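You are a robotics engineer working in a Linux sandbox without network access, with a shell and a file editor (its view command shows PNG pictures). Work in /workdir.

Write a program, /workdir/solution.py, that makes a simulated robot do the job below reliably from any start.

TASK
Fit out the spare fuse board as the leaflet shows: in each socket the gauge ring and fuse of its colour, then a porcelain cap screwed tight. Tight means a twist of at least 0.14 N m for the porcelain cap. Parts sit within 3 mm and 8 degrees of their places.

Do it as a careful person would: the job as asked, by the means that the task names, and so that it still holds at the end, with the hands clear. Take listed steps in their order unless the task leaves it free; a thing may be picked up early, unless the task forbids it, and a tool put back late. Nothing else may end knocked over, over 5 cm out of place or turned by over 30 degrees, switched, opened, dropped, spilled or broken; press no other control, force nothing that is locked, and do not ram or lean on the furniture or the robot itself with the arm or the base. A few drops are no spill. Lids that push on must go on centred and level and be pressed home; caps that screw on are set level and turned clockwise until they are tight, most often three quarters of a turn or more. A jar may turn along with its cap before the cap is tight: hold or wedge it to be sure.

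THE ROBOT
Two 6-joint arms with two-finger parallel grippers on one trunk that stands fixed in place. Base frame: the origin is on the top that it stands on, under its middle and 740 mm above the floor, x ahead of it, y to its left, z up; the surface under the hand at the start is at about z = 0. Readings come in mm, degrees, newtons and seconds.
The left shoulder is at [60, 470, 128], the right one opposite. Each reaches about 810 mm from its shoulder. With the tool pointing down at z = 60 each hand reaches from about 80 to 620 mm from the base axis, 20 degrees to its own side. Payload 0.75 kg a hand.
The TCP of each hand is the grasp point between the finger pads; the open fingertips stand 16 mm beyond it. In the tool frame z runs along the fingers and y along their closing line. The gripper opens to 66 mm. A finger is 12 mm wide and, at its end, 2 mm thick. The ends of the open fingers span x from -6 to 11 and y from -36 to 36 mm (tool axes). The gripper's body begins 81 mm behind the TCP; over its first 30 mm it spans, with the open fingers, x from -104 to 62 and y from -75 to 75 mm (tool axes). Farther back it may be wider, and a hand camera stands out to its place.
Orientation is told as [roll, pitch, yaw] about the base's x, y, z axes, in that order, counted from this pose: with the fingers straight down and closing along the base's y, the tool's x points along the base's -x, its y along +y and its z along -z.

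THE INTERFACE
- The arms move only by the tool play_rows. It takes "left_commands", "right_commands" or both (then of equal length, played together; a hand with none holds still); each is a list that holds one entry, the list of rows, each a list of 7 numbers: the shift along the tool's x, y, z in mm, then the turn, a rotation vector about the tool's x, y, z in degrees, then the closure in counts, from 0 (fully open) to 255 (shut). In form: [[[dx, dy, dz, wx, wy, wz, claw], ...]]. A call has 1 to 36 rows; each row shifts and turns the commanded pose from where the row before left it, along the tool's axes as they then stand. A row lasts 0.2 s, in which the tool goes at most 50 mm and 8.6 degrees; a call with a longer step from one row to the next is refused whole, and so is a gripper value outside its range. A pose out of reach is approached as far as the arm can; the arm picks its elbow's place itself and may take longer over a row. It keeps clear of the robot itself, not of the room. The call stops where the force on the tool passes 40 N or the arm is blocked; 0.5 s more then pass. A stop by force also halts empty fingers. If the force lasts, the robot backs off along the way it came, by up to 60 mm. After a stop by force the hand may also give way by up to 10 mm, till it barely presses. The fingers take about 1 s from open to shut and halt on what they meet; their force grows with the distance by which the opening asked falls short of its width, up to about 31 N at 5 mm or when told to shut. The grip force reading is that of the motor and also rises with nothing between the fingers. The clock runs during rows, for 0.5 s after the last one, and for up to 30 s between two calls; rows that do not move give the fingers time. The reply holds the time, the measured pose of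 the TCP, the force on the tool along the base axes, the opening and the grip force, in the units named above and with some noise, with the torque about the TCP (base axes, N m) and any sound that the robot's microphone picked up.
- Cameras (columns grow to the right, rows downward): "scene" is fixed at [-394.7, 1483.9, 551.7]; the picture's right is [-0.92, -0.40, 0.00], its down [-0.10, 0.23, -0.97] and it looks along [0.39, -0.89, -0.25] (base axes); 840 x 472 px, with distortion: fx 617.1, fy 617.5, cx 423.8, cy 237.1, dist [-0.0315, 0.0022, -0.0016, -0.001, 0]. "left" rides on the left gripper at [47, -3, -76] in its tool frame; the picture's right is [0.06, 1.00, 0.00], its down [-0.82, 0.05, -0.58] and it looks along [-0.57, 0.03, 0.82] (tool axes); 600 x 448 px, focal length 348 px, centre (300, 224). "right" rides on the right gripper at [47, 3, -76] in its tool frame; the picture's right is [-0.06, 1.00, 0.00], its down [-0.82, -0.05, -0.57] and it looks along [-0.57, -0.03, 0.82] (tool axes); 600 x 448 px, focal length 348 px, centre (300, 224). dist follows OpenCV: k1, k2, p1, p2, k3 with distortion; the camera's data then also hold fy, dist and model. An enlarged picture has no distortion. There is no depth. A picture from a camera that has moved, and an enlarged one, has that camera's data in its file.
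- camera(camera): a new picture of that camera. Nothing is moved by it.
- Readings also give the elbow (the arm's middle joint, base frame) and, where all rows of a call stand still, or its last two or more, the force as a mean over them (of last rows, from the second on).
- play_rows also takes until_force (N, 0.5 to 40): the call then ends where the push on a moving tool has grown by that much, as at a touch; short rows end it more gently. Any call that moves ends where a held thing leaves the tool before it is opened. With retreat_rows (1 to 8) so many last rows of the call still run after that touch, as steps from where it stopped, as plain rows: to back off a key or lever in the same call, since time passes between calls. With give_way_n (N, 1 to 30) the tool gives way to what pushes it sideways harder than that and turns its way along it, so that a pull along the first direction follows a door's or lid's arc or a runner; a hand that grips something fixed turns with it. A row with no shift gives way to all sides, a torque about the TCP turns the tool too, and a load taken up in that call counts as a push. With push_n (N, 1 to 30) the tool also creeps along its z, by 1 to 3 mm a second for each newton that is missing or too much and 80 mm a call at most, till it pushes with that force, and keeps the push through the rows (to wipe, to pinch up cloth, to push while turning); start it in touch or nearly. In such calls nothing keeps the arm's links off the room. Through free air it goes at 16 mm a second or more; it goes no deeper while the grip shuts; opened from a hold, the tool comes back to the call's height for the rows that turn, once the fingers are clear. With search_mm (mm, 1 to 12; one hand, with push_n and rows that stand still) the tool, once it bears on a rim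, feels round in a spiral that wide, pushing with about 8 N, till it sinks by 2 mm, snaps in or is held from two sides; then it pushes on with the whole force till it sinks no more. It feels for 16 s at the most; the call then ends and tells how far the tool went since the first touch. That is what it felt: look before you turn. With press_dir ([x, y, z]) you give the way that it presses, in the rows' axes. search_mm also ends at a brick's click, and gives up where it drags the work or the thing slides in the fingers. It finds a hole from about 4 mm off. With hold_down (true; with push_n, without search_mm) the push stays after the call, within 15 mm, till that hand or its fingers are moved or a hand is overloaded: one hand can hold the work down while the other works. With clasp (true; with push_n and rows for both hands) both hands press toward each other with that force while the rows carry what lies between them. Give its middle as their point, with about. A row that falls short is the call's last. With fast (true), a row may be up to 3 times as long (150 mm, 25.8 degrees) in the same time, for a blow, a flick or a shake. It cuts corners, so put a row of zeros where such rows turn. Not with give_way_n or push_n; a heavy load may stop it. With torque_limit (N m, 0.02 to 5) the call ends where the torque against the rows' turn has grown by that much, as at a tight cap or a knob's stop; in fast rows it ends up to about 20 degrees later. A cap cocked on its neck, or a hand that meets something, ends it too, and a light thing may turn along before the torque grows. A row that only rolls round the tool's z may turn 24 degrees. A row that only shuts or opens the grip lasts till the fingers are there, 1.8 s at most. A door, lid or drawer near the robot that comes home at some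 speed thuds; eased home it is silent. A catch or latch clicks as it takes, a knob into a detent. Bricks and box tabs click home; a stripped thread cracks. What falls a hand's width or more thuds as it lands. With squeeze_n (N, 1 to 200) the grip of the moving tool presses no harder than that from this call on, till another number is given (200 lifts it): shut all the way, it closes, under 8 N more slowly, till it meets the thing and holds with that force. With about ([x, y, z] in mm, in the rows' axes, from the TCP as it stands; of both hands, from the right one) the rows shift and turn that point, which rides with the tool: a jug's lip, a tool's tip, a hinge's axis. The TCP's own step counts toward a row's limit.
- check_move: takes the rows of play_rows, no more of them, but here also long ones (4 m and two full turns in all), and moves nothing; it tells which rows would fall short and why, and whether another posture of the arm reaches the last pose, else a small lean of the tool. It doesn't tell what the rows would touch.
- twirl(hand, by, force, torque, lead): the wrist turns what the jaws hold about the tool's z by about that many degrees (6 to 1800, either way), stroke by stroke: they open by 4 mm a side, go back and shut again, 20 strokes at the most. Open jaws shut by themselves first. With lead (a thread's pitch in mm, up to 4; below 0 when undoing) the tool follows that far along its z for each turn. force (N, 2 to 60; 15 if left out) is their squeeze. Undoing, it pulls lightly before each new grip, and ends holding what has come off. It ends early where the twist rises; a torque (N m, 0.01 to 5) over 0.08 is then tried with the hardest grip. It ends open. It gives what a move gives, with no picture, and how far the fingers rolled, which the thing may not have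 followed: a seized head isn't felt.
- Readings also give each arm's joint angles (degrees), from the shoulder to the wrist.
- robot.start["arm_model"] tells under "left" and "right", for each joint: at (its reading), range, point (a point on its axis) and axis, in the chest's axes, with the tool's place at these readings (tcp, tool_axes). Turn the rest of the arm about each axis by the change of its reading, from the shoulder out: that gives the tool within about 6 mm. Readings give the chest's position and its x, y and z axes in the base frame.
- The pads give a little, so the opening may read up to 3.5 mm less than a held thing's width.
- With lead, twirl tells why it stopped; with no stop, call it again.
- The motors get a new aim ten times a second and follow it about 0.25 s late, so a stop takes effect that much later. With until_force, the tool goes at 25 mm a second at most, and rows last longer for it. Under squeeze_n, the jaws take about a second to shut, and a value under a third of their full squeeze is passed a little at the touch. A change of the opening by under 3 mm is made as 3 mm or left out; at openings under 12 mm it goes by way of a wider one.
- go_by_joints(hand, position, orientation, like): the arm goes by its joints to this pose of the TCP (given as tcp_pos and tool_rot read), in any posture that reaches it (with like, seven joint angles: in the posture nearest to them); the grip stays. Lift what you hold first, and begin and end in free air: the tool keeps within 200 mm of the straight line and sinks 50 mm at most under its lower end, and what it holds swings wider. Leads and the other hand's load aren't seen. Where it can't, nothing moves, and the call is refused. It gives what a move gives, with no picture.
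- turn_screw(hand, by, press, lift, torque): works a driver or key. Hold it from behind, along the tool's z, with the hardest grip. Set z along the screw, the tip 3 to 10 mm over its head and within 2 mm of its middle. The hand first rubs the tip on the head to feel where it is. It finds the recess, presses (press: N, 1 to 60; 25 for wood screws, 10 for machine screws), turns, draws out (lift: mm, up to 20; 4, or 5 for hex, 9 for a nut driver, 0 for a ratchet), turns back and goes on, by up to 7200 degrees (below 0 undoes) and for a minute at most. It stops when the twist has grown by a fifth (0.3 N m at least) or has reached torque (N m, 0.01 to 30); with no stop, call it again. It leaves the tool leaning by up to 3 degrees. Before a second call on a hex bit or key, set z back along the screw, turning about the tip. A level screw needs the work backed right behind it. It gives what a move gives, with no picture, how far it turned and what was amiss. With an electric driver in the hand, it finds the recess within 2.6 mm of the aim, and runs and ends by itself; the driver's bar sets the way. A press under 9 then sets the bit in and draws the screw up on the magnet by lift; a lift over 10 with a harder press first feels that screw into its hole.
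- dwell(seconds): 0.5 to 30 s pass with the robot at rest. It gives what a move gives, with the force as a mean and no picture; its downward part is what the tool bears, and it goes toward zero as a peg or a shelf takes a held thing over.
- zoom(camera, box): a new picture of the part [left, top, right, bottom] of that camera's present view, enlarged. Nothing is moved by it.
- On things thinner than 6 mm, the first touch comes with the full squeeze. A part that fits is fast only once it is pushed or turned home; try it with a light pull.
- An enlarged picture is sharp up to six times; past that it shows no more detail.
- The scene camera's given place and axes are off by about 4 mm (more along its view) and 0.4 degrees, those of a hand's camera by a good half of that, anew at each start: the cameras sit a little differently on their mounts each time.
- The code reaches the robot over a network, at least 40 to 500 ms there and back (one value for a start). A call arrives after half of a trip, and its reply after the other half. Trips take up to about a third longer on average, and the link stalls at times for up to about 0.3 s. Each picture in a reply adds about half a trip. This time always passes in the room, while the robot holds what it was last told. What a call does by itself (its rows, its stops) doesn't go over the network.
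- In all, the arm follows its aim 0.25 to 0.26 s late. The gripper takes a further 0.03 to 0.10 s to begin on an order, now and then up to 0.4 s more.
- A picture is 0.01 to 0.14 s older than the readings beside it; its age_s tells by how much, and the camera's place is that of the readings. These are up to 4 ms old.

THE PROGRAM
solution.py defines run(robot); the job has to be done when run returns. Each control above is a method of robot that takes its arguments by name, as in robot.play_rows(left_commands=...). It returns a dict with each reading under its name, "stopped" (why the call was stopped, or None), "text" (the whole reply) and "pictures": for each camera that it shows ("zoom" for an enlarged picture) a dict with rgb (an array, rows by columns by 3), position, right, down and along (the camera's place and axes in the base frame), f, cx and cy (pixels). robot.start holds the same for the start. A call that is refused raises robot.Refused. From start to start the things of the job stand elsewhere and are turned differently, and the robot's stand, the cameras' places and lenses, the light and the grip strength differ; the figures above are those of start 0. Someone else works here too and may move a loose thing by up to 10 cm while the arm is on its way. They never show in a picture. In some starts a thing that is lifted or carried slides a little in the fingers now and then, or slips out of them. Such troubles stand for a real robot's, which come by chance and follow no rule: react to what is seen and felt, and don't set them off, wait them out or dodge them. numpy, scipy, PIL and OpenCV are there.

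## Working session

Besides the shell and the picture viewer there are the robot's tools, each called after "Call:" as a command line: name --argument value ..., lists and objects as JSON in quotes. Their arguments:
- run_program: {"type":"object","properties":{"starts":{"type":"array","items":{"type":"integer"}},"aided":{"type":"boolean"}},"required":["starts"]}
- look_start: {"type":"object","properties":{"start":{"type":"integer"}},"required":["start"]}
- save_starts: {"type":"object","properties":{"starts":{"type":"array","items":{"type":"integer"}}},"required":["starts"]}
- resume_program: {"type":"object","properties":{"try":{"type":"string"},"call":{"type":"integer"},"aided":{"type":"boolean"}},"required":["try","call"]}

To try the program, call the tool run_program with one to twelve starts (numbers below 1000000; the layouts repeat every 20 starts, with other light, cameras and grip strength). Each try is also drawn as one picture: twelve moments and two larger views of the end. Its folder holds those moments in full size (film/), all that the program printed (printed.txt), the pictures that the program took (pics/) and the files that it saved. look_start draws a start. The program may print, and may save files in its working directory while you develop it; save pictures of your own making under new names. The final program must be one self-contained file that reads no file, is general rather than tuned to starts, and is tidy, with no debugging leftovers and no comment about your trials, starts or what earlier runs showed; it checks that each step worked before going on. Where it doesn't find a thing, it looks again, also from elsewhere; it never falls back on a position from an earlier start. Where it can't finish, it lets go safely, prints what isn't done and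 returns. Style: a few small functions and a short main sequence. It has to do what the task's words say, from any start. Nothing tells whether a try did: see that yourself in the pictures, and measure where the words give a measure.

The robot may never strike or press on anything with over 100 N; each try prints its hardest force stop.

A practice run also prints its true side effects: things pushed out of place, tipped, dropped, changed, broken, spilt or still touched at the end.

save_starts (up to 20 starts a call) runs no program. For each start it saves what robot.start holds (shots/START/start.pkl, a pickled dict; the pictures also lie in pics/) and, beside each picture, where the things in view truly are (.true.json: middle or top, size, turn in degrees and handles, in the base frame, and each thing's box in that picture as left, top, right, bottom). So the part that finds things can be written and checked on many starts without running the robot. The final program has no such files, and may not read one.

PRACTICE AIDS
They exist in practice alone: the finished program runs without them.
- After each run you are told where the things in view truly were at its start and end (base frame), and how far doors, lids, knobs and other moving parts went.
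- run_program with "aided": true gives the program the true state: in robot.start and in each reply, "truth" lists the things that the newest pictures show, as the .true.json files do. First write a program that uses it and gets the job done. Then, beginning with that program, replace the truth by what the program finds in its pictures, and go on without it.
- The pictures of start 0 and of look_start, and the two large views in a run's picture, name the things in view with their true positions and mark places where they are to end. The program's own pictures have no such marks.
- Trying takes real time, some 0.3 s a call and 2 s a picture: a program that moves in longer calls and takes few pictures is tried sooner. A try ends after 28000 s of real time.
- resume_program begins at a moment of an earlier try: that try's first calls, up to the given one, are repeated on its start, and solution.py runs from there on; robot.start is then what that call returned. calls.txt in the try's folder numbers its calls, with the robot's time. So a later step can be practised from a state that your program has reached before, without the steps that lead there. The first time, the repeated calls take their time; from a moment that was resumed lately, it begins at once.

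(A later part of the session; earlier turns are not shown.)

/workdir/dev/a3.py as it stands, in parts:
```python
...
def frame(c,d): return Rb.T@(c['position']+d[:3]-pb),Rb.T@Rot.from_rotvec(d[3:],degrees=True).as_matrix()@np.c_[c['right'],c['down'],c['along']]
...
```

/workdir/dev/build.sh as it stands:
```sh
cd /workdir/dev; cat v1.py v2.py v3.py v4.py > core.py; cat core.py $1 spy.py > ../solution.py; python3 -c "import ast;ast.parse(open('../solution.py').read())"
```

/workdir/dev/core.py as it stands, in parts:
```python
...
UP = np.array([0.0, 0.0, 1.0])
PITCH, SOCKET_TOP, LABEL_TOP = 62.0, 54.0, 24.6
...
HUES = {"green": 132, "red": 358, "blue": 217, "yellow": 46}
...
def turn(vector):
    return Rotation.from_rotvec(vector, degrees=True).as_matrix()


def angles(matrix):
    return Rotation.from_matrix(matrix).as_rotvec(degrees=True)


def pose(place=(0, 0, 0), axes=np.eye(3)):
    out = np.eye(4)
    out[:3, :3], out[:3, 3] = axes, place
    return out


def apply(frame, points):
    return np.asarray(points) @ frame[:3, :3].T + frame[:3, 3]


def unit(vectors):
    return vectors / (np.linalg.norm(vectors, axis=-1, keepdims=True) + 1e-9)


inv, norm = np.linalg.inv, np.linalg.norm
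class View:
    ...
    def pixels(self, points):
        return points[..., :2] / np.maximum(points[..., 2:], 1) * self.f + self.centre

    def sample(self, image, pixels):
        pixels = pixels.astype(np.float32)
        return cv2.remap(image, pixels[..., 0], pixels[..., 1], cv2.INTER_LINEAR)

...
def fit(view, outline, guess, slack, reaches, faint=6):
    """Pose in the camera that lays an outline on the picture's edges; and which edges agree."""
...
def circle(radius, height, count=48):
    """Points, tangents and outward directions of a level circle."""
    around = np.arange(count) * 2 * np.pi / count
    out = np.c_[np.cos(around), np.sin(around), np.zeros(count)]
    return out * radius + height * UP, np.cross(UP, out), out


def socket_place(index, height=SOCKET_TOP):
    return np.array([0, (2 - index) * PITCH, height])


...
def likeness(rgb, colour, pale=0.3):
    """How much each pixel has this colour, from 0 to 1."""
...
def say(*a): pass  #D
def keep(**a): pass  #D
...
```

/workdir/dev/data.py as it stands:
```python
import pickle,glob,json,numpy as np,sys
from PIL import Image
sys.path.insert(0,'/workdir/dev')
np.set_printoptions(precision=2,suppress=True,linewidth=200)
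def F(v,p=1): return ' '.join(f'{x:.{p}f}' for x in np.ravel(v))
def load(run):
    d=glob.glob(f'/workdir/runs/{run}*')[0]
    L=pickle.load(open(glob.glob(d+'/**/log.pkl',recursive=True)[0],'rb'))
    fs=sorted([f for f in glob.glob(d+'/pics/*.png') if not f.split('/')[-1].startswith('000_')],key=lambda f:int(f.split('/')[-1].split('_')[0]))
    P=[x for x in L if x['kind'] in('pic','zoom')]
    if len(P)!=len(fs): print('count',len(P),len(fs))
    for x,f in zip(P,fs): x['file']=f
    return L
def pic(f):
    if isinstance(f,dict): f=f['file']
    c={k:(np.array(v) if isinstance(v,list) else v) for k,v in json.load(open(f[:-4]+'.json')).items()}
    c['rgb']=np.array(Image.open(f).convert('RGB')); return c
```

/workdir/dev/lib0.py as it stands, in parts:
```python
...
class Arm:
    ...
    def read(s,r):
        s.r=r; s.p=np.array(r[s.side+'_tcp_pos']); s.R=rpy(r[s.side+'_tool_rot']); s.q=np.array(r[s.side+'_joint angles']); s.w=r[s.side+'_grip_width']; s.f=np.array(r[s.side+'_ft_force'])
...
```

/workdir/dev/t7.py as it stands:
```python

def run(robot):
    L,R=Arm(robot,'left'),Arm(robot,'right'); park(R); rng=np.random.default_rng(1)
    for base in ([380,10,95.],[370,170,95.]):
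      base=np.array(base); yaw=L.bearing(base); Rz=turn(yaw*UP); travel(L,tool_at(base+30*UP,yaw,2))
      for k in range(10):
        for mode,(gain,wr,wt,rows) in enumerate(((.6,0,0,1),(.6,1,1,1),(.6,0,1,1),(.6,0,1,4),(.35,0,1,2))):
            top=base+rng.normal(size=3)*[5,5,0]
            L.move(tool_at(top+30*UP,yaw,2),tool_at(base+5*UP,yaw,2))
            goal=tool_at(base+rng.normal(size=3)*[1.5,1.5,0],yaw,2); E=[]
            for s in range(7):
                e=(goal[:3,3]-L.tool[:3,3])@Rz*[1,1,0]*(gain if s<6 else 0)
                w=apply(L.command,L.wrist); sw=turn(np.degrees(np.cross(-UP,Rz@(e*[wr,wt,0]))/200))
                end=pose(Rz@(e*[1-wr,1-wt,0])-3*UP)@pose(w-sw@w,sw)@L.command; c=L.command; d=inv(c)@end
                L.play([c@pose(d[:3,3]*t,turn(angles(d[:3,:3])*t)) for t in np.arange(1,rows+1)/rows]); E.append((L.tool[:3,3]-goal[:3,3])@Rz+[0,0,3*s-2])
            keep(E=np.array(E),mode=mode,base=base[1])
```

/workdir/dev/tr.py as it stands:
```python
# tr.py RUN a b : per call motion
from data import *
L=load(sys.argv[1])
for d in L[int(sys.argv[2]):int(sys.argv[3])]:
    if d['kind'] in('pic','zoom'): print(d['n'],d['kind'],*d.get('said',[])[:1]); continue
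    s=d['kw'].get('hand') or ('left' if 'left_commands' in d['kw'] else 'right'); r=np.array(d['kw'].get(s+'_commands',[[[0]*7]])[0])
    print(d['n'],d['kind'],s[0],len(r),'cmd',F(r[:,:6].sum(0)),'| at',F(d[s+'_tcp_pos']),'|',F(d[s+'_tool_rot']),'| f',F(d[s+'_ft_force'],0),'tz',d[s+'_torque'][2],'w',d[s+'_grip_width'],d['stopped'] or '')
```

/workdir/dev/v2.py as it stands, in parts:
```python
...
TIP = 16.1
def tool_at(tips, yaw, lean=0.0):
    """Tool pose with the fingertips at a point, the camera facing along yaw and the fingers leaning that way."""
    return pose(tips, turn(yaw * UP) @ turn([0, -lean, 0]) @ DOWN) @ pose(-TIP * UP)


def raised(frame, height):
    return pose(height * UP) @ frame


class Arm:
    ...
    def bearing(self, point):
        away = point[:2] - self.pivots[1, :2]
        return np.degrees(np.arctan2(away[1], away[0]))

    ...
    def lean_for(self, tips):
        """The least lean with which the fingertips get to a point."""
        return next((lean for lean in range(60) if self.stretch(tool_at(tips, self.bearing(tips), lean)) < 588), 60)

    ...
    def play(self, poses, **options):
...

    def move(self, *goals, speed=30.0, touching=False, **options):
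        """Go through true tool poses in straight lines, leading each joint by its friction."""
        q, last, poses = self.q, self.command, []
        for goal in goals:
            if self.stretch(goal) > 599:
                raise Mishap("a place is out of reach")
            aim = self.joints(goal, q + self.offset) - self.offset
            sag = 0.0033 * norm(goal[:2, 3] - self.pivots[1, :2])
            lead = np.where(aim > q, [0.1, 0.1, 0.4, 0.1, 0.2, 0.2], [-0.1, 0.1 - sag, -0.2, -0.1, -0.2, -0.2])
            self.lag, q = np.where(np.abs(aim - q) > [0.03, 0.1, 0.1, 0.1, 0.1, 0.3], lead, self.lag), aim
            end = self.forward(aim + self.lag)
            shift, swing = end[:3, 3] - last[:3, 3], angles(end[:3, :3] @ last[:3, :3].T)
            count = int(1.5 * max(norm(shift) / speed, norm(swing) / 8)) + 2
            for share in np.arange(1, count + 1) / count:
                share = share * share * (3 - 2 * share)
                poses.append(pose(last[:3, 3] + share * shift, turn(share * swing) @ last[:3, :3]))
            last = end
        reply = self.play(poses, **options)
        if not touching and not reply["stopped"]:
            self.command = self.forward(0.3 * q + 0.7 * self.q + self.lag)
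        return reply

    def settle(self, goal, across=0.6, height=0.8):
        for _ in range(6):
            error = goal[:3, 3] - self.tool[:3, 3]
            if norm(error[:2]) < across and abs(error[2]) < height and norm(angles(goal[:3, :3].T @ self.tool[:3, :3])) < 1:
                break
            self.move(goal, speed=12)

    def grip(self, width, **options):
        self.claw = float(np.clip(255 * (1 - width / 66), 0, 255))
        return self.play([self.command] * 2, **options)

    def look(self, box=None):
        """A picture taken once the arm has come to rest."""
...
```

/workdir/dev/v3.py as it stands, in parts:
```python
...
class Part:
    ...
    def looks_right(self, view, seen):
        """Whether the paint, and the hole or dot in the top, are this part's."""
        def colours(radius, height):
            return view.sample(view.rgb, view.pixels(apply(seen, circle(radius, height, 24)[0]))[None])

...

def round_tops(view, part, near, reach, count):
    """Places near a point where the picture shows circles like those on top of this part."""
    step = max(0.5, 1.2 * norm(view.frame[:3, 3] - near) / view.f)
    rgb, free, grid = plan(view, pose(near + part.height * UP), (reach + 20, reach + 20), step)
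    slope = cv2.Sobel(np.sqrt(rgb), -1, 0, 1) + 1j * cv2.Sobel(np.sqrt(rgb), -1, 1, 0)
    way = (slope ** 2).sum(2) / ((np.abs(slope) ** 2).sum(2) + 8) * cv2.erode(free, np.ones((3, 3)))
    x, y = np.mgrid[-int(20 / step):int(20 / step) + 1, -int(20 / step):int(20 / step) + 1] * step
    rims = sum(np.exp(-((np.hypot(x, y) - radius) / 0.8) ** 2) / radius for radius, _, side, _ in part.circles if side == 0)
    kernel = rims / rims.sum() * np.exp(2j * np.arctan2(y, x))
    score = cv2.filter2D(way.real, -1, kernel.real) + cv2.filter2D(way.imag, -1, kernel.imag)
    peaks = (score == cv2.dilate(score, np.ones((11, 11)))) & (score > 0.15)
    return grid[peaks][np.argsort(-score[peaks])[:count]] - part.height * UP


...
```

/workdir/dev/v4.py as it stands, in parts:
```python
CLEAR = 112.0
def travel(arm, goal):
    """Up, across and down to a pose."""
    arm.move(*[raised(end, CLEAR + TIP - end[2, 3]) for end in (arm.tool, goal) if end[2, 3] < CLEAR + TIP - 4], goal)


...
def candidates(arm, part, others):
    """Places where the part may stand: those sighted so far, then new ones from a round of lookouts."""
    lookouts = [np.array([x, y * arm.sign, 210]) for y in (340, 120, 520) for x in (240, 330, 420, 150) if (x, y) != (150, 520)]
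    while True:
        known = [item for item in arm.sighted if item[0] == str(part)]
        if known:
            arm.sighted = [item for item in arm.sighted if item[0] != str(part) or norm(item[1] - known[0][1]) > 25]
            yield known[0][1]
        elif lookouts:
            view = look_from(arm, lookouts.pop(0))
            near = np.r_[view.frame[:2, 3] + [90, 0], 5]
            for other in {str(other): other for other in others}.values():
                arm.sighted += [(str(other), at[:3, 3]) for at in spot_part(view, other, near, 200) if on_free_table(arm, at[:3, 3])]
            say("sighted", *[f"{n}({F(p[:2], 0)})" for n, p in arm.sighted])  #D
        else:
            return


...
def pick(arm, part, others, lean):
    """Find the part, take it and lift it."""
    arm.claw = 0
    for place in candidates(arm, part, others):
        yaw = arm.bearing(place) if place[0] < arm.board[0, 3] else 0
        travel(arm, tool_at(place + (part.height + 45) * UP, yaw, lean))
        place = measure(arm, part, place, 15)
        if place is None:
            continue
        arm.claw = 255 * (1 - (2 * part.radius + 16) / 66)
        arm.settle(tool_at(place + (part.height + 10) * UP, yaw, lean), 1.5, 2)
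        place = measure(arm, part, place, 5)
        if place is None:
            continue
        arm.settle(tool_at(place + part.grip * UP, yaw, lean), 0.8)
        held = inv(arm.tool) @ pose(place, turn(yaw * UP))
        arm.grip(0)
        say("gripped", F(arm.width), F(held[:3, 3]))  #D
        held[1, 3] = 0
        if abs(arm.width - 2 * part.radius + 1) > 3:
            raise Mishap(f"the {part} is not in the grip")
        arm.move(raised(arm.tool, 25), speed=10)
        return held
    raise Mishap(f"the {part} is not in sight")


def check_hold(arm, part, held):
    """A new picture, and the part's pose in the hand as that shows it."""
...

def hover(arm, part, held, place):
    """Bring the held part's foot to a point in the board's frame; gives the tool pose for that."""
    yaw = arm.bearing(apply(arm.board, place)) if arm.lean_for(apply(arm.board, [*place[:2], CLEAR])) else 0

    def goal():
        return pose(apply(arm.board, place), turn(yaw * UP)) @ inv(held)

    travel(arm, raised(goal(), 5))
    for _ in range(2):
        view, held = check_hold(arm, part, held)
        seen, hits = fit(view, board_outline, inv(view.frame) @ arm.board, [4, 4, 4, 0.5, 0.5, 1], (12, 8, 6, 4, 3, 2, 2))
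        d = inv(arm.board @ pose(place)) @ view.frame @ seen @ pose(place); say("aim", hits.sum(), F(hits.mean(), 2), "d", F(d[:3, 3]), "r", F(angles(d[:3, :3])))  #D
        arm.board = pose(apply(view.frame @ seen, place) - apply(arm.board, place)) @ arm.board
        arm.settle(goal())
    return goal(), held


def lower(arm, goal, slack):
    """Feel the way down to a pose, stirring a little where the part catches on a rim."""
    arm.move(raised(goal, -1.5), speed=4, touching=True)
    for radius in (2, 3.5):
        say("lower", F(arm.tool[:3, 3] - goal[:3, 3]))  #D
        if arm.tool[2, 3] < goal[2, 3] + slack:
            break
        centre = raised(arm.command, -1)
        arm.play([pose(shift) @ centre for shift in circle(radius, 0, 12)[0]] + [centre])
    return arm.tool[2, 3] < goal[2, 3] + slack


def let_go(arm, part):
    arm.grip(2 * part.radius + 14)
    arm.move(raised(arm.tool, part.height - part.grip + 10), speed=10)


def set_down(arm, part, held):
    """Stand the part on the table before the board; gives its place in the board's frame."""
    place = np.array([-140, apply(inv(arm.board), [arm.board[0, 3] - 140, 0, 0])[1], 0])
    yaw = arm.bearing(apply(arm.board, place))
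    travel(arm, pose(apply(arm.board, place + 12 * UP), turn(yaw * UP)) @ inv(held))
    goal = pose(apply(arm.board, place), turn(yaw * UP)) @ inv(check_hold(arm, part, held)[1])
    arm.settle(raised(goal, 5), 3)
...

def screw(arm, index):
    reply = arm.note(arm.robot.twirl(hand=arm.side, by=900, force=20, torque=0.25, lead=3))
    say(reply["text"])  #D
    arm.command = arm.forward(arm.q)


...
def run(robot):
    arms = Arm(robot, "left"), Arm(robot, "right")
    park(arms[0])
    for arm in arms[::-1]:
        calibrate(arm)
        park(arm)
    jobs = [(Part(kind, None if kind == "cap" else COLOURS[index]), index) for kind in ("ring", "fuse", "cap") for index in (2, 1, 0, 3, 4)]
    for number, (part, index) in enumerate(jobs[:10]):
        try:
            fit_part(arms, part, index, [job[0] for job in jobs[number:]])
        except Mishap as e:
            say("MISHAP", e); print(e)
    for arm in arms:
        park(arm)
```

Call:
run_program --starts '[3]' --aided true

```text
start 3: the program crashed; ended at 60 s after 42 calls; force stops 0; side effects: none; picture: runs/010_start3/film.png
truly, at the start (base frame, mm): spare fuse board middle [406.0, 52.0, 27.0], turned -97.0 degrees; gauge ring middle [301.0, 328.0, 12.0], turned -90.0 degrees; fuse cartridge middle [456.0, 388.0, 32.0], turned -90.0 degrees; gauge ring middle [371.0, 453.0, 12.0], turned -90.0 degrees; fuse cartridge middle [456.0, 300.0, 32.0], turned -90.0 degrees; gauge ring middle [336.0, 388.0, 12.0], turned -90.0 degrees; fuse cartridge middle [456.0, 476.0, 32.0], turned -90.0 degrees; gauge ring middle [301.0, 448.0, 12.0], turned -90.0 degrees; fuse cartridge middle [456.0, 344.0, 32.0], turned -90.0 degrees; gauge ring middle [371.0, 323.0, 12.0], turned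 -90.0 degrees; fuse cartridge middle [456.0, 432.0, 32.0], turned -90.0 degrees; porcelain cap middle [103.0, -314.0, 19.0], turned -13.0 degrees; porcelain cap middle [295.0, -342.0, 24.0], turned -90.0 degrees; porcelain cap middle [360.0, -282.0, 24.0], turned -90.0 degrees; porcelain cap middle [425.0, -222.0, 24.0], turned -90.0 degrees; porcelain cap middle [425.0, -342.0, 24.0], turned -90.0 degrees
truly, at the end (base frame, mm): spare fuse board middle [406.0, 52.0, 27.0], turned -97.0 degrees; gauge ring middle [301.0, 328.0, 12.0], turned -90.0 degrees; fuse cartridge middle [456.0, 388.0, 32.0], turned -90.0 degrees; gauge ring middle [371.0, 453.0, 12.0], turned -90.0 degrees; fuse cartridge middle [456.0, 300.0, 32.0], turned -90.0 degrees; gauge ring middle [336.0, 388.0, 12.0], turned -90.0 degrees; fuse cartridge middle [456.0, 476.0, 32.0], turned -90.0 degrees; gauge ring middle [301.0, 448.0, 12.0], turned -90.0 degrees; fuse cartridge middle [456.0, 344.0, 32.0], turned -90.0 degrees; gauge ring middle [371.0, 323.0, 12.0], turned -90.0 degrees; fuse cartridge middle [456.0, 432.0, 32.0], turned -90.0 degrees; porcelain cap middle [103.0, -314.0, 19.0], turned -13.0 degrees; porcelain cap middle [295.0, -342.0, 24.0], turned -90.0 degrees; porcelain cap middle [360.0, -282.0, 24.0], turned -90.0 degrees; porcelain cap middle [425.0, -222.0, 24.0], turned -90.0 degrees; porcelain cap middle [425.0, -342.0, 24.0], turned -90.0 degrees
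Traceback (most recent call last):
  File "solution.py", line 688, in run
    try: _run(SPY)
         ~~~~^^^^^
  File "solution.py", line 663, in run
    L.move(tool_at(top+30*UP,yaw,2),tool_at(base+5*UP,yaw,2))
    ~~~~~~^^^^^^^^^^^^^^^^^^^^^^^^^^^^^^^^^^^^^^^^^^^^^^^^^^^
  File "solution.py", line 285, in move
    raise Mishap("a place is out of reach")
<run_path>.Mishap: a place is out of reach
```

```bash
cd /workdir/dev; cat > a19.py <<'E'
from data import *
L=[d for d in load(sys.argv[1]) if 'E' in d]
for b in sorted({d['base'] for d in L}):
  for m in sorted({d['mode'] for d in L}):
    E=np.array([d['E'] for d in L if d['mode']==m and d['base']==b]); r=np.sqrt((E**2).mean(0))
    print(b,m,'rad',F(r[:,0]),'| tan',F(r[:,1]),'| z',F(E[:,:,2].mean(0)),'sd',F(E[:,-3:,2].std(0)),'| max last',F(np.linalg.norm(E[:,-1,:2],axis=1).max()))
E
python3 a19.py 010
```

```text
10.0 0 rad 0.2 0.0 0.3 0.3 1.0 1.1 0.3 | tan 0.9 0.3 0.3 0.3 0.3 0.4 0.6 | z 0.9 -0.1 2.9 2.5 0.4 3.1 4.2 sd 0.0 0.0 0.0 | max last 0.6
10.0 1 rad 1.1 0.0 0.6 1.1 0.8 0.3 0.2 | tan 0.4 0.2 0.1 0.0 0.2 0.2 0.2 | z -2.6 -6.5 -5.2 -3.0 -5.0 -7.2 -4.2 sd 0.0 0.0 0.0 | max last 0.3
10.0 2 rad 0.6 0.3 0.0 1.2 1.2 0.9 0.5 | tan 0.1 0.3 0.5 0.9 0.9 0.9 0.7 | z -0.9 -2.3 0.0 -0.9 -1.7 -0.5 0.5 sd 0.0 0.0 0.0 | max last 0.8
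10.0 3 rad 0.5 0.8 0.1 0.7 0.3 0.4 0.8 | tan 1.0 1.2 0.4 0.3 0.1 0.1 0.3 | z 2.7 3.1 1.3 2.9 2.6 3.9 1.1 sd 0.0 0.0 0.0 | max last 0.8
10.0 4 rad 1.4 0.5 0.1 0.4 0.7 0.7 0.3 | tan 1.4 1.2 0.9 1.4 1.4 1.2 1.1 | z 0.6 1.6 1.4 1.3 4.0 5.6 3.7 sd 0.0 0.0 0.0 | max last 1.1
```

```bash
cd /workdir/dev; sed -i 's/\[380,10,95.\]/[370,25,95.]/; s/\[5,5,0\]/[3,3,0]/' t7.py; sh build.sh t7.py
```

```text
(no output)
```

Call:
run_program --starts '[3]' --aided true

```text
start 3: the program ran to its end; ended at 1082 s after 803 calls; force stops 0; side effects: none; picture: runs/011_start3/film.png
truly, at the start (base frame, mm): spare fuse board middle [406.0, 52.0, 27.0], turned -97.0 degrees; gauge ring middle [301.0, 328.0, 12.0], turned -90.0 degrees; fuse cartridge middle [456.0, 388.0, 32.0], turned -90.0 degrees; gauge ring middle [371.0, 453.0, 12.0], turned -90.0 degrees; fuse cartridge middle [456.0, 300.0, 32.0], turned -90.0 degrees; gauge ring middle [336.0, 388.0, 12.0], turned -90.0 degrees; fuse cartridge middle [456.0, 476.0, 32.0], turned -90.0 degrees; gauge ring middle [301.0, 448.0, 12.0], turned -90.0 degrees; fuse cartridge middle [456.0, 344.0, 32.0], turned -90.0 degrees; gauge ring middle [371.0, 323.0, 12.0], turned -90.0 degrees; fuse cartridge middle [456.0, 432.0, 32.0], turned -90.0 degrees; porcelain cap middle [103.0, -314.0, 19.0], turned -13.0 degrees; porcelain cap middle [295.0, -342.0, 24.0], turned -90.0 degrees; porcelain cap middle [360.0, -282.0, 24.0], turned -90.0 degrees; porcelain cap middle [425.0, -222.0, 24.0], turned -90.0 degrees; porcelain cap middle [425.0, -342.0, 24.0], turned -90.0 degrees
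truly, at the end (base frame, mm): spare fuse board middle [406.0, 52.0, 27.0], turned -97.0 degrees; gauge ring middle [301.0, 328.0, 12.0], turned -90.0 degrees; fuse cartridge middle [456.0, 388.0, 32.0], turned -90.0 degrees; gauge ring middle [371.0, 453.0, 12.0], turned -90.0 degrees; fuse cartridge middle [456.0, 300.0, 32.0], turned -90.0 degrees; gauge ring middle [336.0, 388.0, 12.0], turned -90.0 degrees; fuse cartridge middle [456.0, 476.0, 32.0], turned -90.0 degrees; gauge ring middle [301.0, 448.0, 12.0], turned -90.0 degrees; fuse cartridge middle [456.0, 344.0, 32.0], turned -90.0 degrees; gauge ring middle [371.0, 323.0, 12.0], turned -90.0 degrees; fuse cartridge middle [456.0, 432.0, 32.0], turned -90.0 degrees; porcelain cap middle [103.0, -314.0, 19.0], turned -13.0 degrees; porcelain cap middle [295.0, -342.0, 24.0], turned -90.0 degrees; porcelain cap middle [360.0, -282.0, 24.0], turned -90.0 degrees; porcelain cap middle [425.0, -222.0, 24.0], turned -90.0 degrees; porcelain cap middle [425.0, -342.0, 24.0], turned -90.0 degrees
```

```bash
cd /workdir/dev; python3 a19.py 011
```

```text
25.0 0 rad 1.1 0.8 0.8 0.7 0.7 0.5 0.5 | tan 2.1 1.0 0.7 0.5 0.5 0.6 0.7 | z 1.3 1.7 1.7 2.0 2.5 3.1 4.3 sd 3.1 3.5 3.9 | max last 1.2
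25.0 1 rad 0.7 0.7 0.6 0.9 0.8 0.6 1.0 | tan 1.1 0.8 0.5 0.4 0.3 0.3 0.3 | z -0.4 -0.3 -0.6 -0.6 0.0 0.0 0.1 sd 2.3 3.2 4.3 | max last 2.3
25.0 2 rad 0.7 0.6 0.4 0.3 0.5 0.5 0.5 | tan 1.1 0.8 0.4 0.3 0.4 0.4 0.4 | z -0.2 0.0 0.5 1.1 0.7 1.0 2.4 sd 3.3 3.2 3.9 | max last 0.9
25.0 3 rad 1.4 0.8 0.5 0.9 0.5 0.5 0.7 | tan 0.8 0.6 0.7 0.7 0.8 0.4 0.3 | z 1.2 1.6 2.7 4.3 2.9 2.7 3.4 sd 5.2 5.2 5.8 | max last 1.3
25.0 4 rad 1.3 1.2 0.7 0.5 0.5 0.3 0.6 | tan 1.6 1.6 1.0 0.7 0.7 0.6 0.6 | z 0.5 1.7 2.3 1.9 2.9 3.2 3.8 sd 3.3 4.2 3.3 | max last 1.5
170.0 0 rad 0.9 0.7 0.6 0.5 0.5 0.4 0.7 | tan 2.1 0.8 0.6 0.9 0.9 1.0 0.8 | z -0.1 0.3 0.1 0.3 0.7 0.7 0.6 sd 0.9 0.9 0.9 | max last 1.8
170.0 1 rad 0.7 0.6 0.4 0.5 0.6 0.5 0.6 | tan 1.1 0.8 0.5 0.4 0.4 0.4 0.4 | z 0.1 0.1 -0.2 0.2 0.1 0.1 0.2 sd 0.9 1.1 0.9 | max last 1.1
170.0 2 rad 1.2 0.7 0.5 0.5 0.6 0.8 0.9 | tan 1.0 0.6 0.5 0.6 0.6 0.3 0.4 | z -0.3 -0.7 -0.4 -0.4 -0.4 -0.3 0.1 sd 1.0 0.9 0.8 | max last 1.6
170.0 3 rad 1.9 1.1 0.6 0.6 1.0 0.8 0.7 | tan 1.2 0.5 0.5 0.4 0.4 0.3 0.3 | z -1.6 -2.4 -1.8 -1.1 -0.6 -0.3 -0.4 sd 1.0 0.9 0.9 | max last 1.5
170.0 4 rad 1.1 1.0 0.5 0.5 0.6 0.6 0.5 | tan 1.0 0.8 0.7 0.7 0.7 0.3 0.6 | z -0.3 -0.2 0.3 0.4 0.7 0.6 0.7 sd 1.0 0.8 1.1 | max last 1.3
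```

```bash
cd /workdir/dev; python3 - <<'E'
from data import *
L=[d for d in load('011') if 'E' in d]
for d in L[:24]+L[50:56]: print(d['n'],d['mode'],F(d['E'][:,2]))
E
python3 tr.py 011 67 92 | cut -c1-130; ls -la --time-style=full-iso ../runs/008_start2/pics | sed -n '4,5p;$p'; ls -la --time-style=full-iso ../runs/008_start2/
```

```text
10 0 -1.3 -2.0 0.4 -1.4 -1.2 0.6 1.7
18 1 1.7 -0.6 1.9 2.6 1.8 1.1 2.3
26 2 -4.4 -1.8 -2.6 -1.3 -2.3 -3.5 -1.8
34 3 2.2 0.1 -2.1 -2.1 0.0 -0.5 -0.5
42 4 0.4 0.1 0.6 2.9 5.4 4.0 3.8
50 0 3.7 4.9 4.0 2.3 4.3 4.7 4.9
58 1 0.3 3.5 0.1 0.0 0.5 3.4 3.9
66 2 -0.1 1.4 3.6 3.3 3.2 3.0 6.0
74 3 0.3 -3.1 -3.0 -2.2 -1.4 -2.6 -2.8
82 4 4.3 6.1 6.3 4.5 6.9 8.4 7.8
90 0 3.0 2.2 4.9 5.8 2.6 3.2 5.7
98 1 -0.5 -3.2 -3.0 -1.0 -0.1 -1.3 -0.8
106 2 0.4 -1.6 -0.4 0.0 0.0 -0.4 1.9
114 3 1.0 5.2 8.6 11.8 6.1 5.9 6.7
122 4 -2.3 -1.2 0.4 0.7 -1.1 -0.8 0.5
130 0 5.6 5.7 1.0 2.2 0.6 3.7 6.9
138 1 0.0 -0.9 -0.6 0.3 -3.4 -3.4 -4.9
146 2 1.6 1.9 2.4 1.6 -0.5 -1.1 -2.6
154 3 0.3 1.1 0.7 1.7 1.2 1.7 5.4
162 4 0.9 3.6 6.7 4.7 7.5 9.0 8.5
170 0 0.3 1.0 0.7 0.3 3.2 3.7 4.8
178 1 -3.5 -0.9 0.6 -4.4 -1.7 -1.6 -0.3
186 2 1.5 -0.5 -2.5 -2.6 -5.3 -3.1 -2.2
194 3 3.0 3.5 5.5 8.7 7.2 4.7 6.0
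411 0 -1.6 -1.6 -0.9 -0.9 -0.2 -0.2 0.0
419 1 0.5 0.2 0.0 0.8 0.6 1.0 0.5
427 2 -0.3 0.1 0.1 0.1 -0.4 -0.6 -0.1
435 3 -3.2 -3.7 -1.8 -1.4 -0.7 0.0 -1.0
443 4 1.8 2.6 2.0 2.1 2.6 0.5 2.6
451 0 -0.3 0.2 0.0 -0.3 0.4 0.3 -0.3
67 play l 8 cmd -0.6 -1.4 -4.4 -0.6 1.9 0.3 | at 369.1 25.3 115.4 | 0.1 -2.1 -55.2 | f -4 6 -1 tz -0.04 w 66.0 
68 play l 4 cmd 0.9 0.1 3.0 -0.0 -0.0 0.0 | at 368.7 25.2 113.4 | 0.1 -2.0 -55.2 | f 3 -4 4 tz -0.02 w 66.0 
69 play l 4 cmd 0.8 0.3 3.0 -0.1 -0.0 0.0 | at 367.6 26.5 107.0 | 0.3 -1.6 -55.3 | f 6 -8 4 tz 0.04 w 66.0 
70 play l 4 cmd -0.2 0.4 3.0 -0.1 -0.0 0.0 | at 367.7 25.9 104.1 | 0.3 -1.8 -55.3 | f 5 -7 4 tz 0.01 w 66.0 
71 play l 4 cmd 0.2 0.6 3.0 -0.2 -0.0 0.0 | at 367.7 25.7 101.9 | 0.3 -1.8 -55.3 | f 4 -6 4 tz 0.0 w 66.0 
72 play l 4 cmd 0.3 0.6 3.0 -0.2 -0.0 0.0 | at 368.0 26.5 99.7 | 0.5 -1.7 -55.3 | f -4 7 0 tz -0.04 w 66.0 
73 play l 4 cmd -0.0 0.2 3.0 -0.1 -0.0 0.0 | at 368.8 26.4 95.5 | 0.6 -1.9 -55.4 | f 4 -6 5 tz 0.03 w 66.0 
74 play l 4 cmd 0.1 -0.0 3.0 0.0 -0.0 0.0 | at 368.3 27.0 92.3 | 0.6 -1.8 -55.4 | f -1 -1 2 tz 0.02 w 66.0 
75 play l 6 cmd -2.9 -2.2 -38.3 1.0 -1.7 -0.1 | at 367.8 24.3 118.3 | -0.1 -1.9 -55.3 | f 14 -20 3 tz -0.02 w 66.0 
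76 play l 2 cmd -0.4 0.4 3.0 -0.1 0.0 0.0 | at 368.2 23.9 117.4 | -0.1 -2.2 -55.3 | f 11 -15 2 tz 0.03 w 66.0 
77 play l 2 cmd -0.2 0.4 3.0 -0.1 0.0 0.0 | at 368.4 23.1 116.2 | -0.1 -2.4 -55.3 | f 8 -12 3 tz 0.04 w 66.0 
78 play l 2 cmd 0.1 0.5 3.0 -0.1 0.0 0.0 | at 368.9 23.3 113.4 | -0.1 -2.5 -55.2 | f 10 -15 4 tz 0.08 w 66.0 
79 play l 2 cmd 0.1 0.3 3.0 -0.1 0.0 0.0 | at 370.0 24.5 108.6 | 0.4 -2.5 -55.3 | f 8 -11 1 tz -0.03 w 66.0 
80 play l 2 cmd -0.0 -0.3 3.0 0.1 -0.0 -0.0 | at 370.1 24.3 108.0 | 0.4 -2.6 -55.3 | f 12 -16 3 tz -0.01 w 66.0 
81 play l 2 cmd 0.1 -0.3 3.0 0.1 -0.0 -0.0 | at 370.0 24.1 106.5 | 0.3 -2.7 -55.3 | f 8 -12 3 tz -0.01 w 66.0 
82 play l 2 cmd 0.2 -0.0 3.0 0.0 0.0 0.0 | at 370.2 23.9 102.9 | 0.3 -2.8 -55.3 | f 9 -13 3 tz -0.04 w 66.0 
83 play l 7 cmd 0.2 0.7 -19.5 0.2 -0.1 -0.1 | at 369.6 26.5 117.2 | -0.1 -2.1 -55.0 | f 14 -20 2 tz 0.02 w 66.0 
84 play l 1 cmd 0.4 -1.0 3.0 -0.0 0.0 -0.0 | at 369.5 26.2 116.1 | -0.1 -2.3 -55.0 | f 12 -16 3 tz -0.02 w 66.0 
85 play l 1 cmd 0.5 -0.9 3.0 0.0 0.0 -0.0 | at 368.2 26.0 112.3 | -0.1 -2.3 -55.0 | f 13 -18 2 tz -0.04 w 66.0 
86 play l 1 cmd 0.1 -0.2 3.0 0.0 0.0 -0.0 | at 368.9 25.1 112.0 | -0.1 -2.6 -55.0 | f 11 -15 3 tz 0.01 w 66.0 
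87 play l 1 cmd 0.8 -0.2 3.0 -0.0 0.0 -0.0 | at 369.0 24.9 109.9 | -0.1 -2.7 -55.0 | f 10 -14 1 tz -0.01 w 66.0 
88 play l 1 cmd 0.9 -0.2 2.9 -0.0 0.0 -0.0 | at 367.4 25.5 103.7 | -0.1 -2.4 -55.0 | f 12 -17 2 tz -0.03 w 66.0 
89 play l 1 cmd 0.1 0.4 3.0 0.0 0.0 -0.0 | at 367.3 25.5 101.3 | -0.1 -2.5 -55.0 | f 12 -17 2 tz -0.03 w 66.0 
90 play l 1 cmd 0.2 0.0 3.0 0.0 0.0 -0.0 | at 367.5 24.7 100.8 | -0.1 -2.8 -55.0 | f 9 -14 2 tz -0.01 w 66.0 
91 play l 6 cmd -2.9 1.7 -3.2 -0.1 1.9 0.5 | at 369.8 25.0 114.1 | 0.0 -1.8 -55.5 | f 4 -5 5 tz -0.03 w 66.0 
-rw-r--r-- 1 agent agent    193 1970-01-01 00:00:00.000000000 +0000 000_left.json
-rw-r--r-- 1 agent agent 373810 1970-01-01 00:00:00.000000000 +0000 000_left.png
-rw-r--r-- 1 agent agent 354712 1970-01-01 00:00:00.000000000 +0000 407_left.png
total 4544
drwxr-xr-x  4 agent agent    4096 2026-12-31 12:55:36.751508198 +0000 .
drwxr-xr-x 12 agent agent    4096 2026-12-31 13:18:27.935558314 +0000 ..
-rw-r--r--  1 agent agent    7560 1970-01-01 00:00:00.000000000 +0000 calls.txt
drwxr-xr-x  2 agent agent    4096 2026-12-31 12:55:36.599508192 +0000 film
-rw-r--r--  1 agent agent 1647418 1970-01-01 00:00:00.000000000 +0000 film.png
-rw-r--r--  1 agent agent 2928673 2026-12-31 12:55:12.119507298 +0000 log.pkl
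drwxr-xr-x  2 agent agent   12288 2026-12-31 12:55:06.630979473 +0000 pics
-rw-r--r--  1 agent agent      60 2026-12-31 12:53:31.303503613 +0000 printed.txt
-rw-r--r--  1 agent agent   31772 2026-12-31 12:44:15.085517548 +0000 solution.py
```

```bash
cd /workdir/dev
python3 - <<'E'
s=open('v2.py').read()
a=s.index('    def settle('); b=s.index('    def grip(')
s=s[:a]+'''    def descend(self, point, place, guided=0.0):
        """Ease a point of the tool down to a place, steering it but for the last, guided stretch; gives the height left."""
        pressed, limit = 0.0, max(5, (norm((place - self.pivots[1])[:2]) / 170) ** 2)
        for count in range(30):
            miss, left = (place - apply(self.tool, point)) * [1, 1, 0], apply(self.tool, point)[2] - place[2]
            if left < 0.6 or pressed > limit:
                break
            if left < guided:
                miss, step = 0 * miss, min(left + 1, 3.5)
            else:
                step = np.clip((left - guided) / 2, 2, 12) * (norm(miss) < 0.6 + 0.2 * (left - guided) or count > 10)
            fine, wrist = np.clip(miss, -1, 1), apply(self.command, self.wrist)
            swing = turn(0.16 * np.cross(fine, UP))
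            if self.play([pose(wrist - swing @ wrist + 0.9 * (miss - fine) - step * UP, swing) @ self.command])["stopped"]:
                return left
            pressed = max(0, pressed + step - 2 * max(0, left + place[2] - apply(self.tool, point)[2]))
            keep(err=apply(self.tool, point) - place, pressed=pressed)  #D
        say("descend", count, F(apply(self.tool, point) - place), F(pressed))  #D
        if pressed > 2:
            self.play([raised(self.command, pressed)])
        return left

'''+s[b:]
s=s.replace("speed=30.0, touching=False, **options)","speed=30.0)").replace("reply = self.play(poses, **options)\n        if not touching and not reply","reply = self.play(poses)\n        if not reply")
open('v2.py','w').write(s)

s=open('v3.py').read()
a=s.index('        def colours(radius'); b=s.index('def round_tops')
s=s[:a]+'''        def colours(radius, height, facing=-1.0):
            points, _, out = circle(radius, height, 24)
            return view.sample(view.rgb, view.pixels(apply(seen, points[out[:, :2] @ unit(eye[:2]) >= facing]))[None])

        eye = inv(seen)[:3, 3]
        top = colours(3 if self.kind == "fuse" else self.radius - 2.2, self.height)
        hole = np.median(colours(1.5, self.height - 1).max(2)) / (np.median(top.max(2)) + 1)
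        if self.kind == "fuse":
            paints = [(200 * top / (np.float32(np.percentile(colours(8.5, 43), 70, axis=1)) + 1), 0.11),
                      (200 * colours(10.6, 30, 0.7) / (colours(10.6, 18, 0.7) + 1), 0.22)]
        else:
            paints = [(top, 0.22), (colours(self.radius, 9, 0.7), 0.35)]
        shares = {colour: max(likeness(paint, colour, pale).mean() for paint, pale in paints) for colour in HUES}
        colour = max(shares, key=shares.get) if max(shares.values()) > 0.3 else "grey"
        view.dbg2 = (max(shares.values()), hole, np.median(top[0], 0), paints, colour)  #D
        return self.colour in (colour, None) and (hole > 0.8 if self.kind == "fuse" else hole < 0.6)


'''+s[b:]
open('v3.py','w').write(s)

s=open('v4.py').read()
s=s.replace('''            say("sighted", *[f"{n}({F(p[:2], 0)})" for n, p in arm.sighted])  #D''','''            say("sighted", *{f"{n[:3]}{n.split()[1][0]}({F(p[:2] / 10, 0)})" for n, p in arm.sighted})  #D''')
s=s.replace("arm.settle(tool_at(place + (part.height + 10) * UP, yaw, lean), 1.5, 2)","arm.move(tool_at(place + (part.height + 10) * UP, yaw, lean), speed=15)")
s=s.replace("arm.settle(tool_at(place + part.grip * UP, yaw, lean), 0.8)","arm.descend(TIP * UP, place + part.grip * UP)")
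a=s.index('def hover('); b=s.index('def screw(')
s=s[:a]+'''def hover(arm, part, held, place):
    """Carry the part till its foot is at a point of the board's frame, and take a look."""
    yaw = arm.bearing(apply(arm.board, place)) if arm.lean_for(apply(arm.board, [*place[:2], CLEAR])) else 0
    travel(arm, pose(apply(arm.board, place), turn(yaw * UP)) @ inv(held))
    return check_hold(arm, part, held)


def sight_socket(arm, view, index):
    place = socket_place(index)
    seen, hits = fit(view, board_outline, inv(view.frame) @ arm.board, [4, 4, 4, 0.5, 0.5, 1], (12, 8, 6, 4, 3, 2, 2))
    d = inv(arm.board @ pose(place)) @ view.frame @ seen @ pose(place); say("aim", hits.sum(), F(hits.mean(), 2), "d", F(d[:3, 3]), "r", F(angles(d[:3, :3])))  #D
    return apply(view.frame @ seen, place)


def let_go(arm, part):
    arm.grip(2 * part.radius + 14)
    arm.move(raised(arm.tool, part.height - part.grip + 12), speed=10)


def set_down(arm, part, held):
    """Stand the part on the table before the board; gives its place in the board's frame."""
    place = np.array([-140, apply(inv(arm.board), [arm.board[0, 3] - 140, 0, 0])[1], 0])
    held = hover(arm, part, held, place + 14 * UP)[1]
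    arm.descend(held[:3, 3], (arm.tool @ held)[:3, 3] * [1, 1, 0] - 2 * UP, 6)
    let_go(arm, part)
    return place


def insert(arm, part, held, index):
    over, mouth, end = {"ring": (68, 54, 48), "fuse": (62, 42, 29), "cap": (88, 77, 46)}[part.kind]
    for _ in range(4):
        view, held = hover(arm, part, held, socket_place(index, over))
        top = sight_socket(arm, view, index)
        end = max(end, SOCKET_TOP + 1 - apply(inv(held), TIP * UP)[2])
        if end + arm.descend(held[:3, 3], top + (end - SOCKET_TOP) * UP, mouth - end) < {"ring": 51, "fuse": 36, "cap": 57}[part.kind]:
            break
    if part.kind == "cap":
        arm.look()
        screw(arm, index)
    let_go(arm, part)
    arm.look()


'''+s[b:]
s=s.replace("jobs[:10]","jobs")
open('v4.py','w').write(s)
E
sh build.sh
```

```text
(no output)
```

Call:
run_program --starts '[2,0]' --aided true

```text
start 2: the program crashed; ended at 584 s after 403 calls; force stops 0; side effects: none; picture: runs/012_start2/film.png
truly, at the start (base frame, mm): spare fuse board middle [392.0, 60.0, 27.0], turned -89.0 degrees; gauge ring middle [285.0, 298.0, 12.0], turned -90.0 degrees; fuse cartridge middle [440.0, 358.0, 32.0], turned -90.0 degrees; gauge ring middle [355.0, 423.0, 12.0], turned -90.0 degrees; fuse cartridge middle [440.0, 270.0, 32.0], turned -90.0 degrees; gauge ring middle [320.0, 358.0, 12.0], turned -90.0 degrees; fuse cartridge middle [440.0, 446.0, 32.0], turned -90.0 degrees; gauge ring middle [285.0, 418.0, 12.0], turned -90.0 degrees; fuse cartridge middle [440.0, 314.0, 32.0], turned -90.0 degrees; gauge ring middle [355.0, 293.0, 12.0], turned -90.0 degrees; fuse cartridge middle [440.0, 402.0, 32.0], turned -90.0 degrees; porcelain cap middle [277.0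, -298.0, 24.0], turned 126.0 degrees; porcelain cap middle [180.0, -244.0, 19.0], turned -93.0 degrees; porcelain cap middle [360.0, -282.0, 24.0], turned -90.0 degrees; porcelain cap middle [425.0, -222.0, 24.0], turned -90.0 degrees; porcelain cap middle [425.0, -342.0, 24.0], turned -90.0 degrees
truly, at the end (base frame, mm): spare fuse board middle [392.0, 60.0, 27.0], turned -89.0 degrees; fuse cartridge middle [405.0, 186.0, 53.0], turned -90.0 degrees; fuse cartridge middle [406.0, 123.0, 53.0], turned -90.0 degrees; gauge ring middle [283.0, 418.0, 12.0], turned -90.0 degrees; fuse cartridge middle [405.0, -3.0, 53.0], turned -143.0 degrees; fuse cartridge middle [407.0, -66.0, 53.0], turned -147.0 degrees; porcelain cap middle [277.0, -298.0, 24.0], turned 126.0 degrees; porcelain cap middle [180.0, -244.0, 19.0], turned -93.0 degrees; porcelain cap middle [266.0, -9.0, 19.0], turned -124.0 degrees; porcelain cap middle [425.0, -222.0, 24.0], turned -90.0 degrees; porcelain cap middle [406.0, 60.0, 68.0], turned -38.0 degrees; porcelain cap tray middle [385.0, -282.0, 7.0], turned -90.0 degrees; fuse tray middle [383.0, 358.0, 11.0], turned -90.0 degrees; fuse board leaflet middle [647.0, 41.0, 133.0], turned -90.0 degrees
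the blue ring is not in sight
Traceback (most recent call last):
  File "solution.py", line 673, in run
    try: _run(SPY)
         ~~~~^^^^^
  File "solution.py", line 651, in run
    fit_part(arms, part, index, [job[0] for job in jobs[number:]])
    ~~~~~~~~^^^^^^^^^^^^^^^^^^^^^^^^^^^^^^^^^^^^^^^^^^^^^^^^^^^^^^
  File "solution.py", line 639, in fit_part
    insert(arm, part, pick(arm, part, others, lean), index)
                      ~~~~^^^^^^^^^^^^^^^^^^^^^^^^^
  File "solution.py", line 556, in pick
    arm.descend(TIP * UP, place + part.grip * UP)
    ~~~~~~~~~~~^^^^^^^^^^^^^^^^^^^^^^^^^^^^^^^^^^
  File "solution.py", line 315, in descend
    if self.play([pose(wrist - swing @ wrist + 0.9 * (miss - fine) - step * UP, swing) @ self.command])["stopped"]:
       ~~~~~~~~~^^^^^^^^^^^^^^^^^^^^^^^^^^^^^^^^^^^^^^^^^^^^^^^^^^^^^^^^^^^^^^^^^^^^^^^^^^^^^^^^^^^^^^^
  File "solution.py", line 274, in play
    reply = self.note(self.robot.play_rows(**{self.side + "_commands": [rows[first:first + 36]]}, **options))
                      ~~~~~~~~~~~~~~~~~~~~^^^^^^^^^^^^^^^^^^^^^^^^^^^^^^^^^^^^^^^^^^^^^^^^^^^^^^^^^^^^^^^^^^
  File "solution.py", line 666, in f
    r=getattr(s.r,name)(**kw); s.add(name,kw,r); s.truth=r.get('truth'); return r
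Refused: row 1 steps farther than a row can; nothing moved

start 0: the program crashed; ended at 856 s after 557 calls; force stops 0; side effects: fb cap1 is still touched; picture: runs/012_start0/film.png
truly, at the start (base frame, mm): spare fuse board middle [405.0, -56.0, 27.0], turned -89.0 degrees; gauge ring middle [289.0, 231.0, 12.0], turned -86.0 degrees; fuse cartridge middle [439.0, 302.0, 32.0], turned -86.0 degrees; gauge ring middle [349.0, 360.0, 12.0], turned -86.0 degrees; fuse cartridge middle [445.0, 214.0, 32.0], turned -86.0 degrees; gauge ring middle [319.0, 293.0, 12.0], turned -86.0 degrees; fuse cartridge middle [432.0, 390.0, 32.0], turned -86.0 degrees; gauge ring middle [280.0, 350.0, 12.0], turned -86.0 degrees; fuse cartridge middle [442.0, 258.0, 32.0], turned -86.0 degrees; gauge ring middle [359.0, 231.0, 12.0], turned -86.0 degrees; fuse cartridge middle [436.0, 346.0, 32.0], turned -86.0 degrees; porcelain cap middle [259.0, -363.0, 24.0], turned -91.0 degrees; porcelain cap middle [222.0, -465.0, 24.0], turned -82.0 degrees; porcelain cap middle [322.0, -424.0, 24.0], turned -91.0 degrees; porcelain cap middle [389.0, -365.0, 24.0], turned -91.0 degrees; porcelain cap middle [386.0, -485.0, 24.0], turned -91.0 degrees
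truly, at the end (base frame, mm): spare fuse board middle [405.0, -56.0, 27.0], turned -89.0 degrees; gauge ring middle [417.0, 71.0, 35.0], turned -46.0 degrees; fuse cartridge middle [416.0, 72.0, 53.0], turned -85.0 degrees; gauge ring middle [417.0, 7.0, 35.0], turned -88.0 degrees; fuse cartridge middle [337.0, 43.0, 11.0], turned 0.0 degrees; fuse cartridge middle [418.0, -55.0, 53.0], turned -137.0 degrees; fuse cartridge middle [421.0, -119.0, 53.0], turned -151.0 degrees; porcelain cap middle [302.0, 62.0, 17.0], turned 82.0 degrees; porcelain cap middle [419.0, -55.0, 71.0], turned 171.0 degrees; porcelain cap middle [301.0, 2.0, 19.0], turned -161.0 degrees; porcelain cap middle [389.0, -365.0, 24.0], turned -91.0 degrees; porcelain cap middle [386.0, -485.0, 24.0], turned -91.0 degrees; fuse board leaflet middle [628.0, -164.0, 133.0], turned -90.0 degrees; porcelain cap tray middle [347.0, -424.0, 7.0], turned -91.0 degrees; fuse tray middle [381.0, 299.0, 11.0], turned -86.0 degrees; ironing press plug middle [805.0, 190.0, 188.0], turned 90.0 degrees
a place is out of reach
a place is out of reach
a place is out of reach
Traceback (most recent call last):
  File "solution.py", line 673, in run
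    try: _run(SPY)
         ~~~~^^^^^
  File "solution.py", line 655, in run
    park(arm)
    ~~~~^^^^^
  File "solution.py", line 468, in park
    travel(arm, tool_at(np.array([250, 340 * arm.sign, 190]), 0))
    ~~~~~~^^^^^^^^^^^^^^^^^^^^^^^^^^^^^^^^^^^^^^^^^^^^^^^^^^^^^^^
  File "solution.py", line 456, in travel
    arm.move(*[raised(end, CLEAR + TIP - end[2, 3]) for end in (arm.tool, goal) if end[2, 3] < CLEAR + TIP - 4], goal)
    ~~~~~~~~^^^^^^^^^^^^^^^^^^^^^^^^^^^^^^^^^^^^^^^^^^^^^^^^^^^^^^^^^^^^^^^^^^^^^^^^^^^^^^^^^^^^^^^^^^^^^^^^^^^^^^^^^^
  File "solution.py", line 285, in move
    raise Mishap("a place is out of reach")
<run_path>.Mishap: a place is out of reach
```

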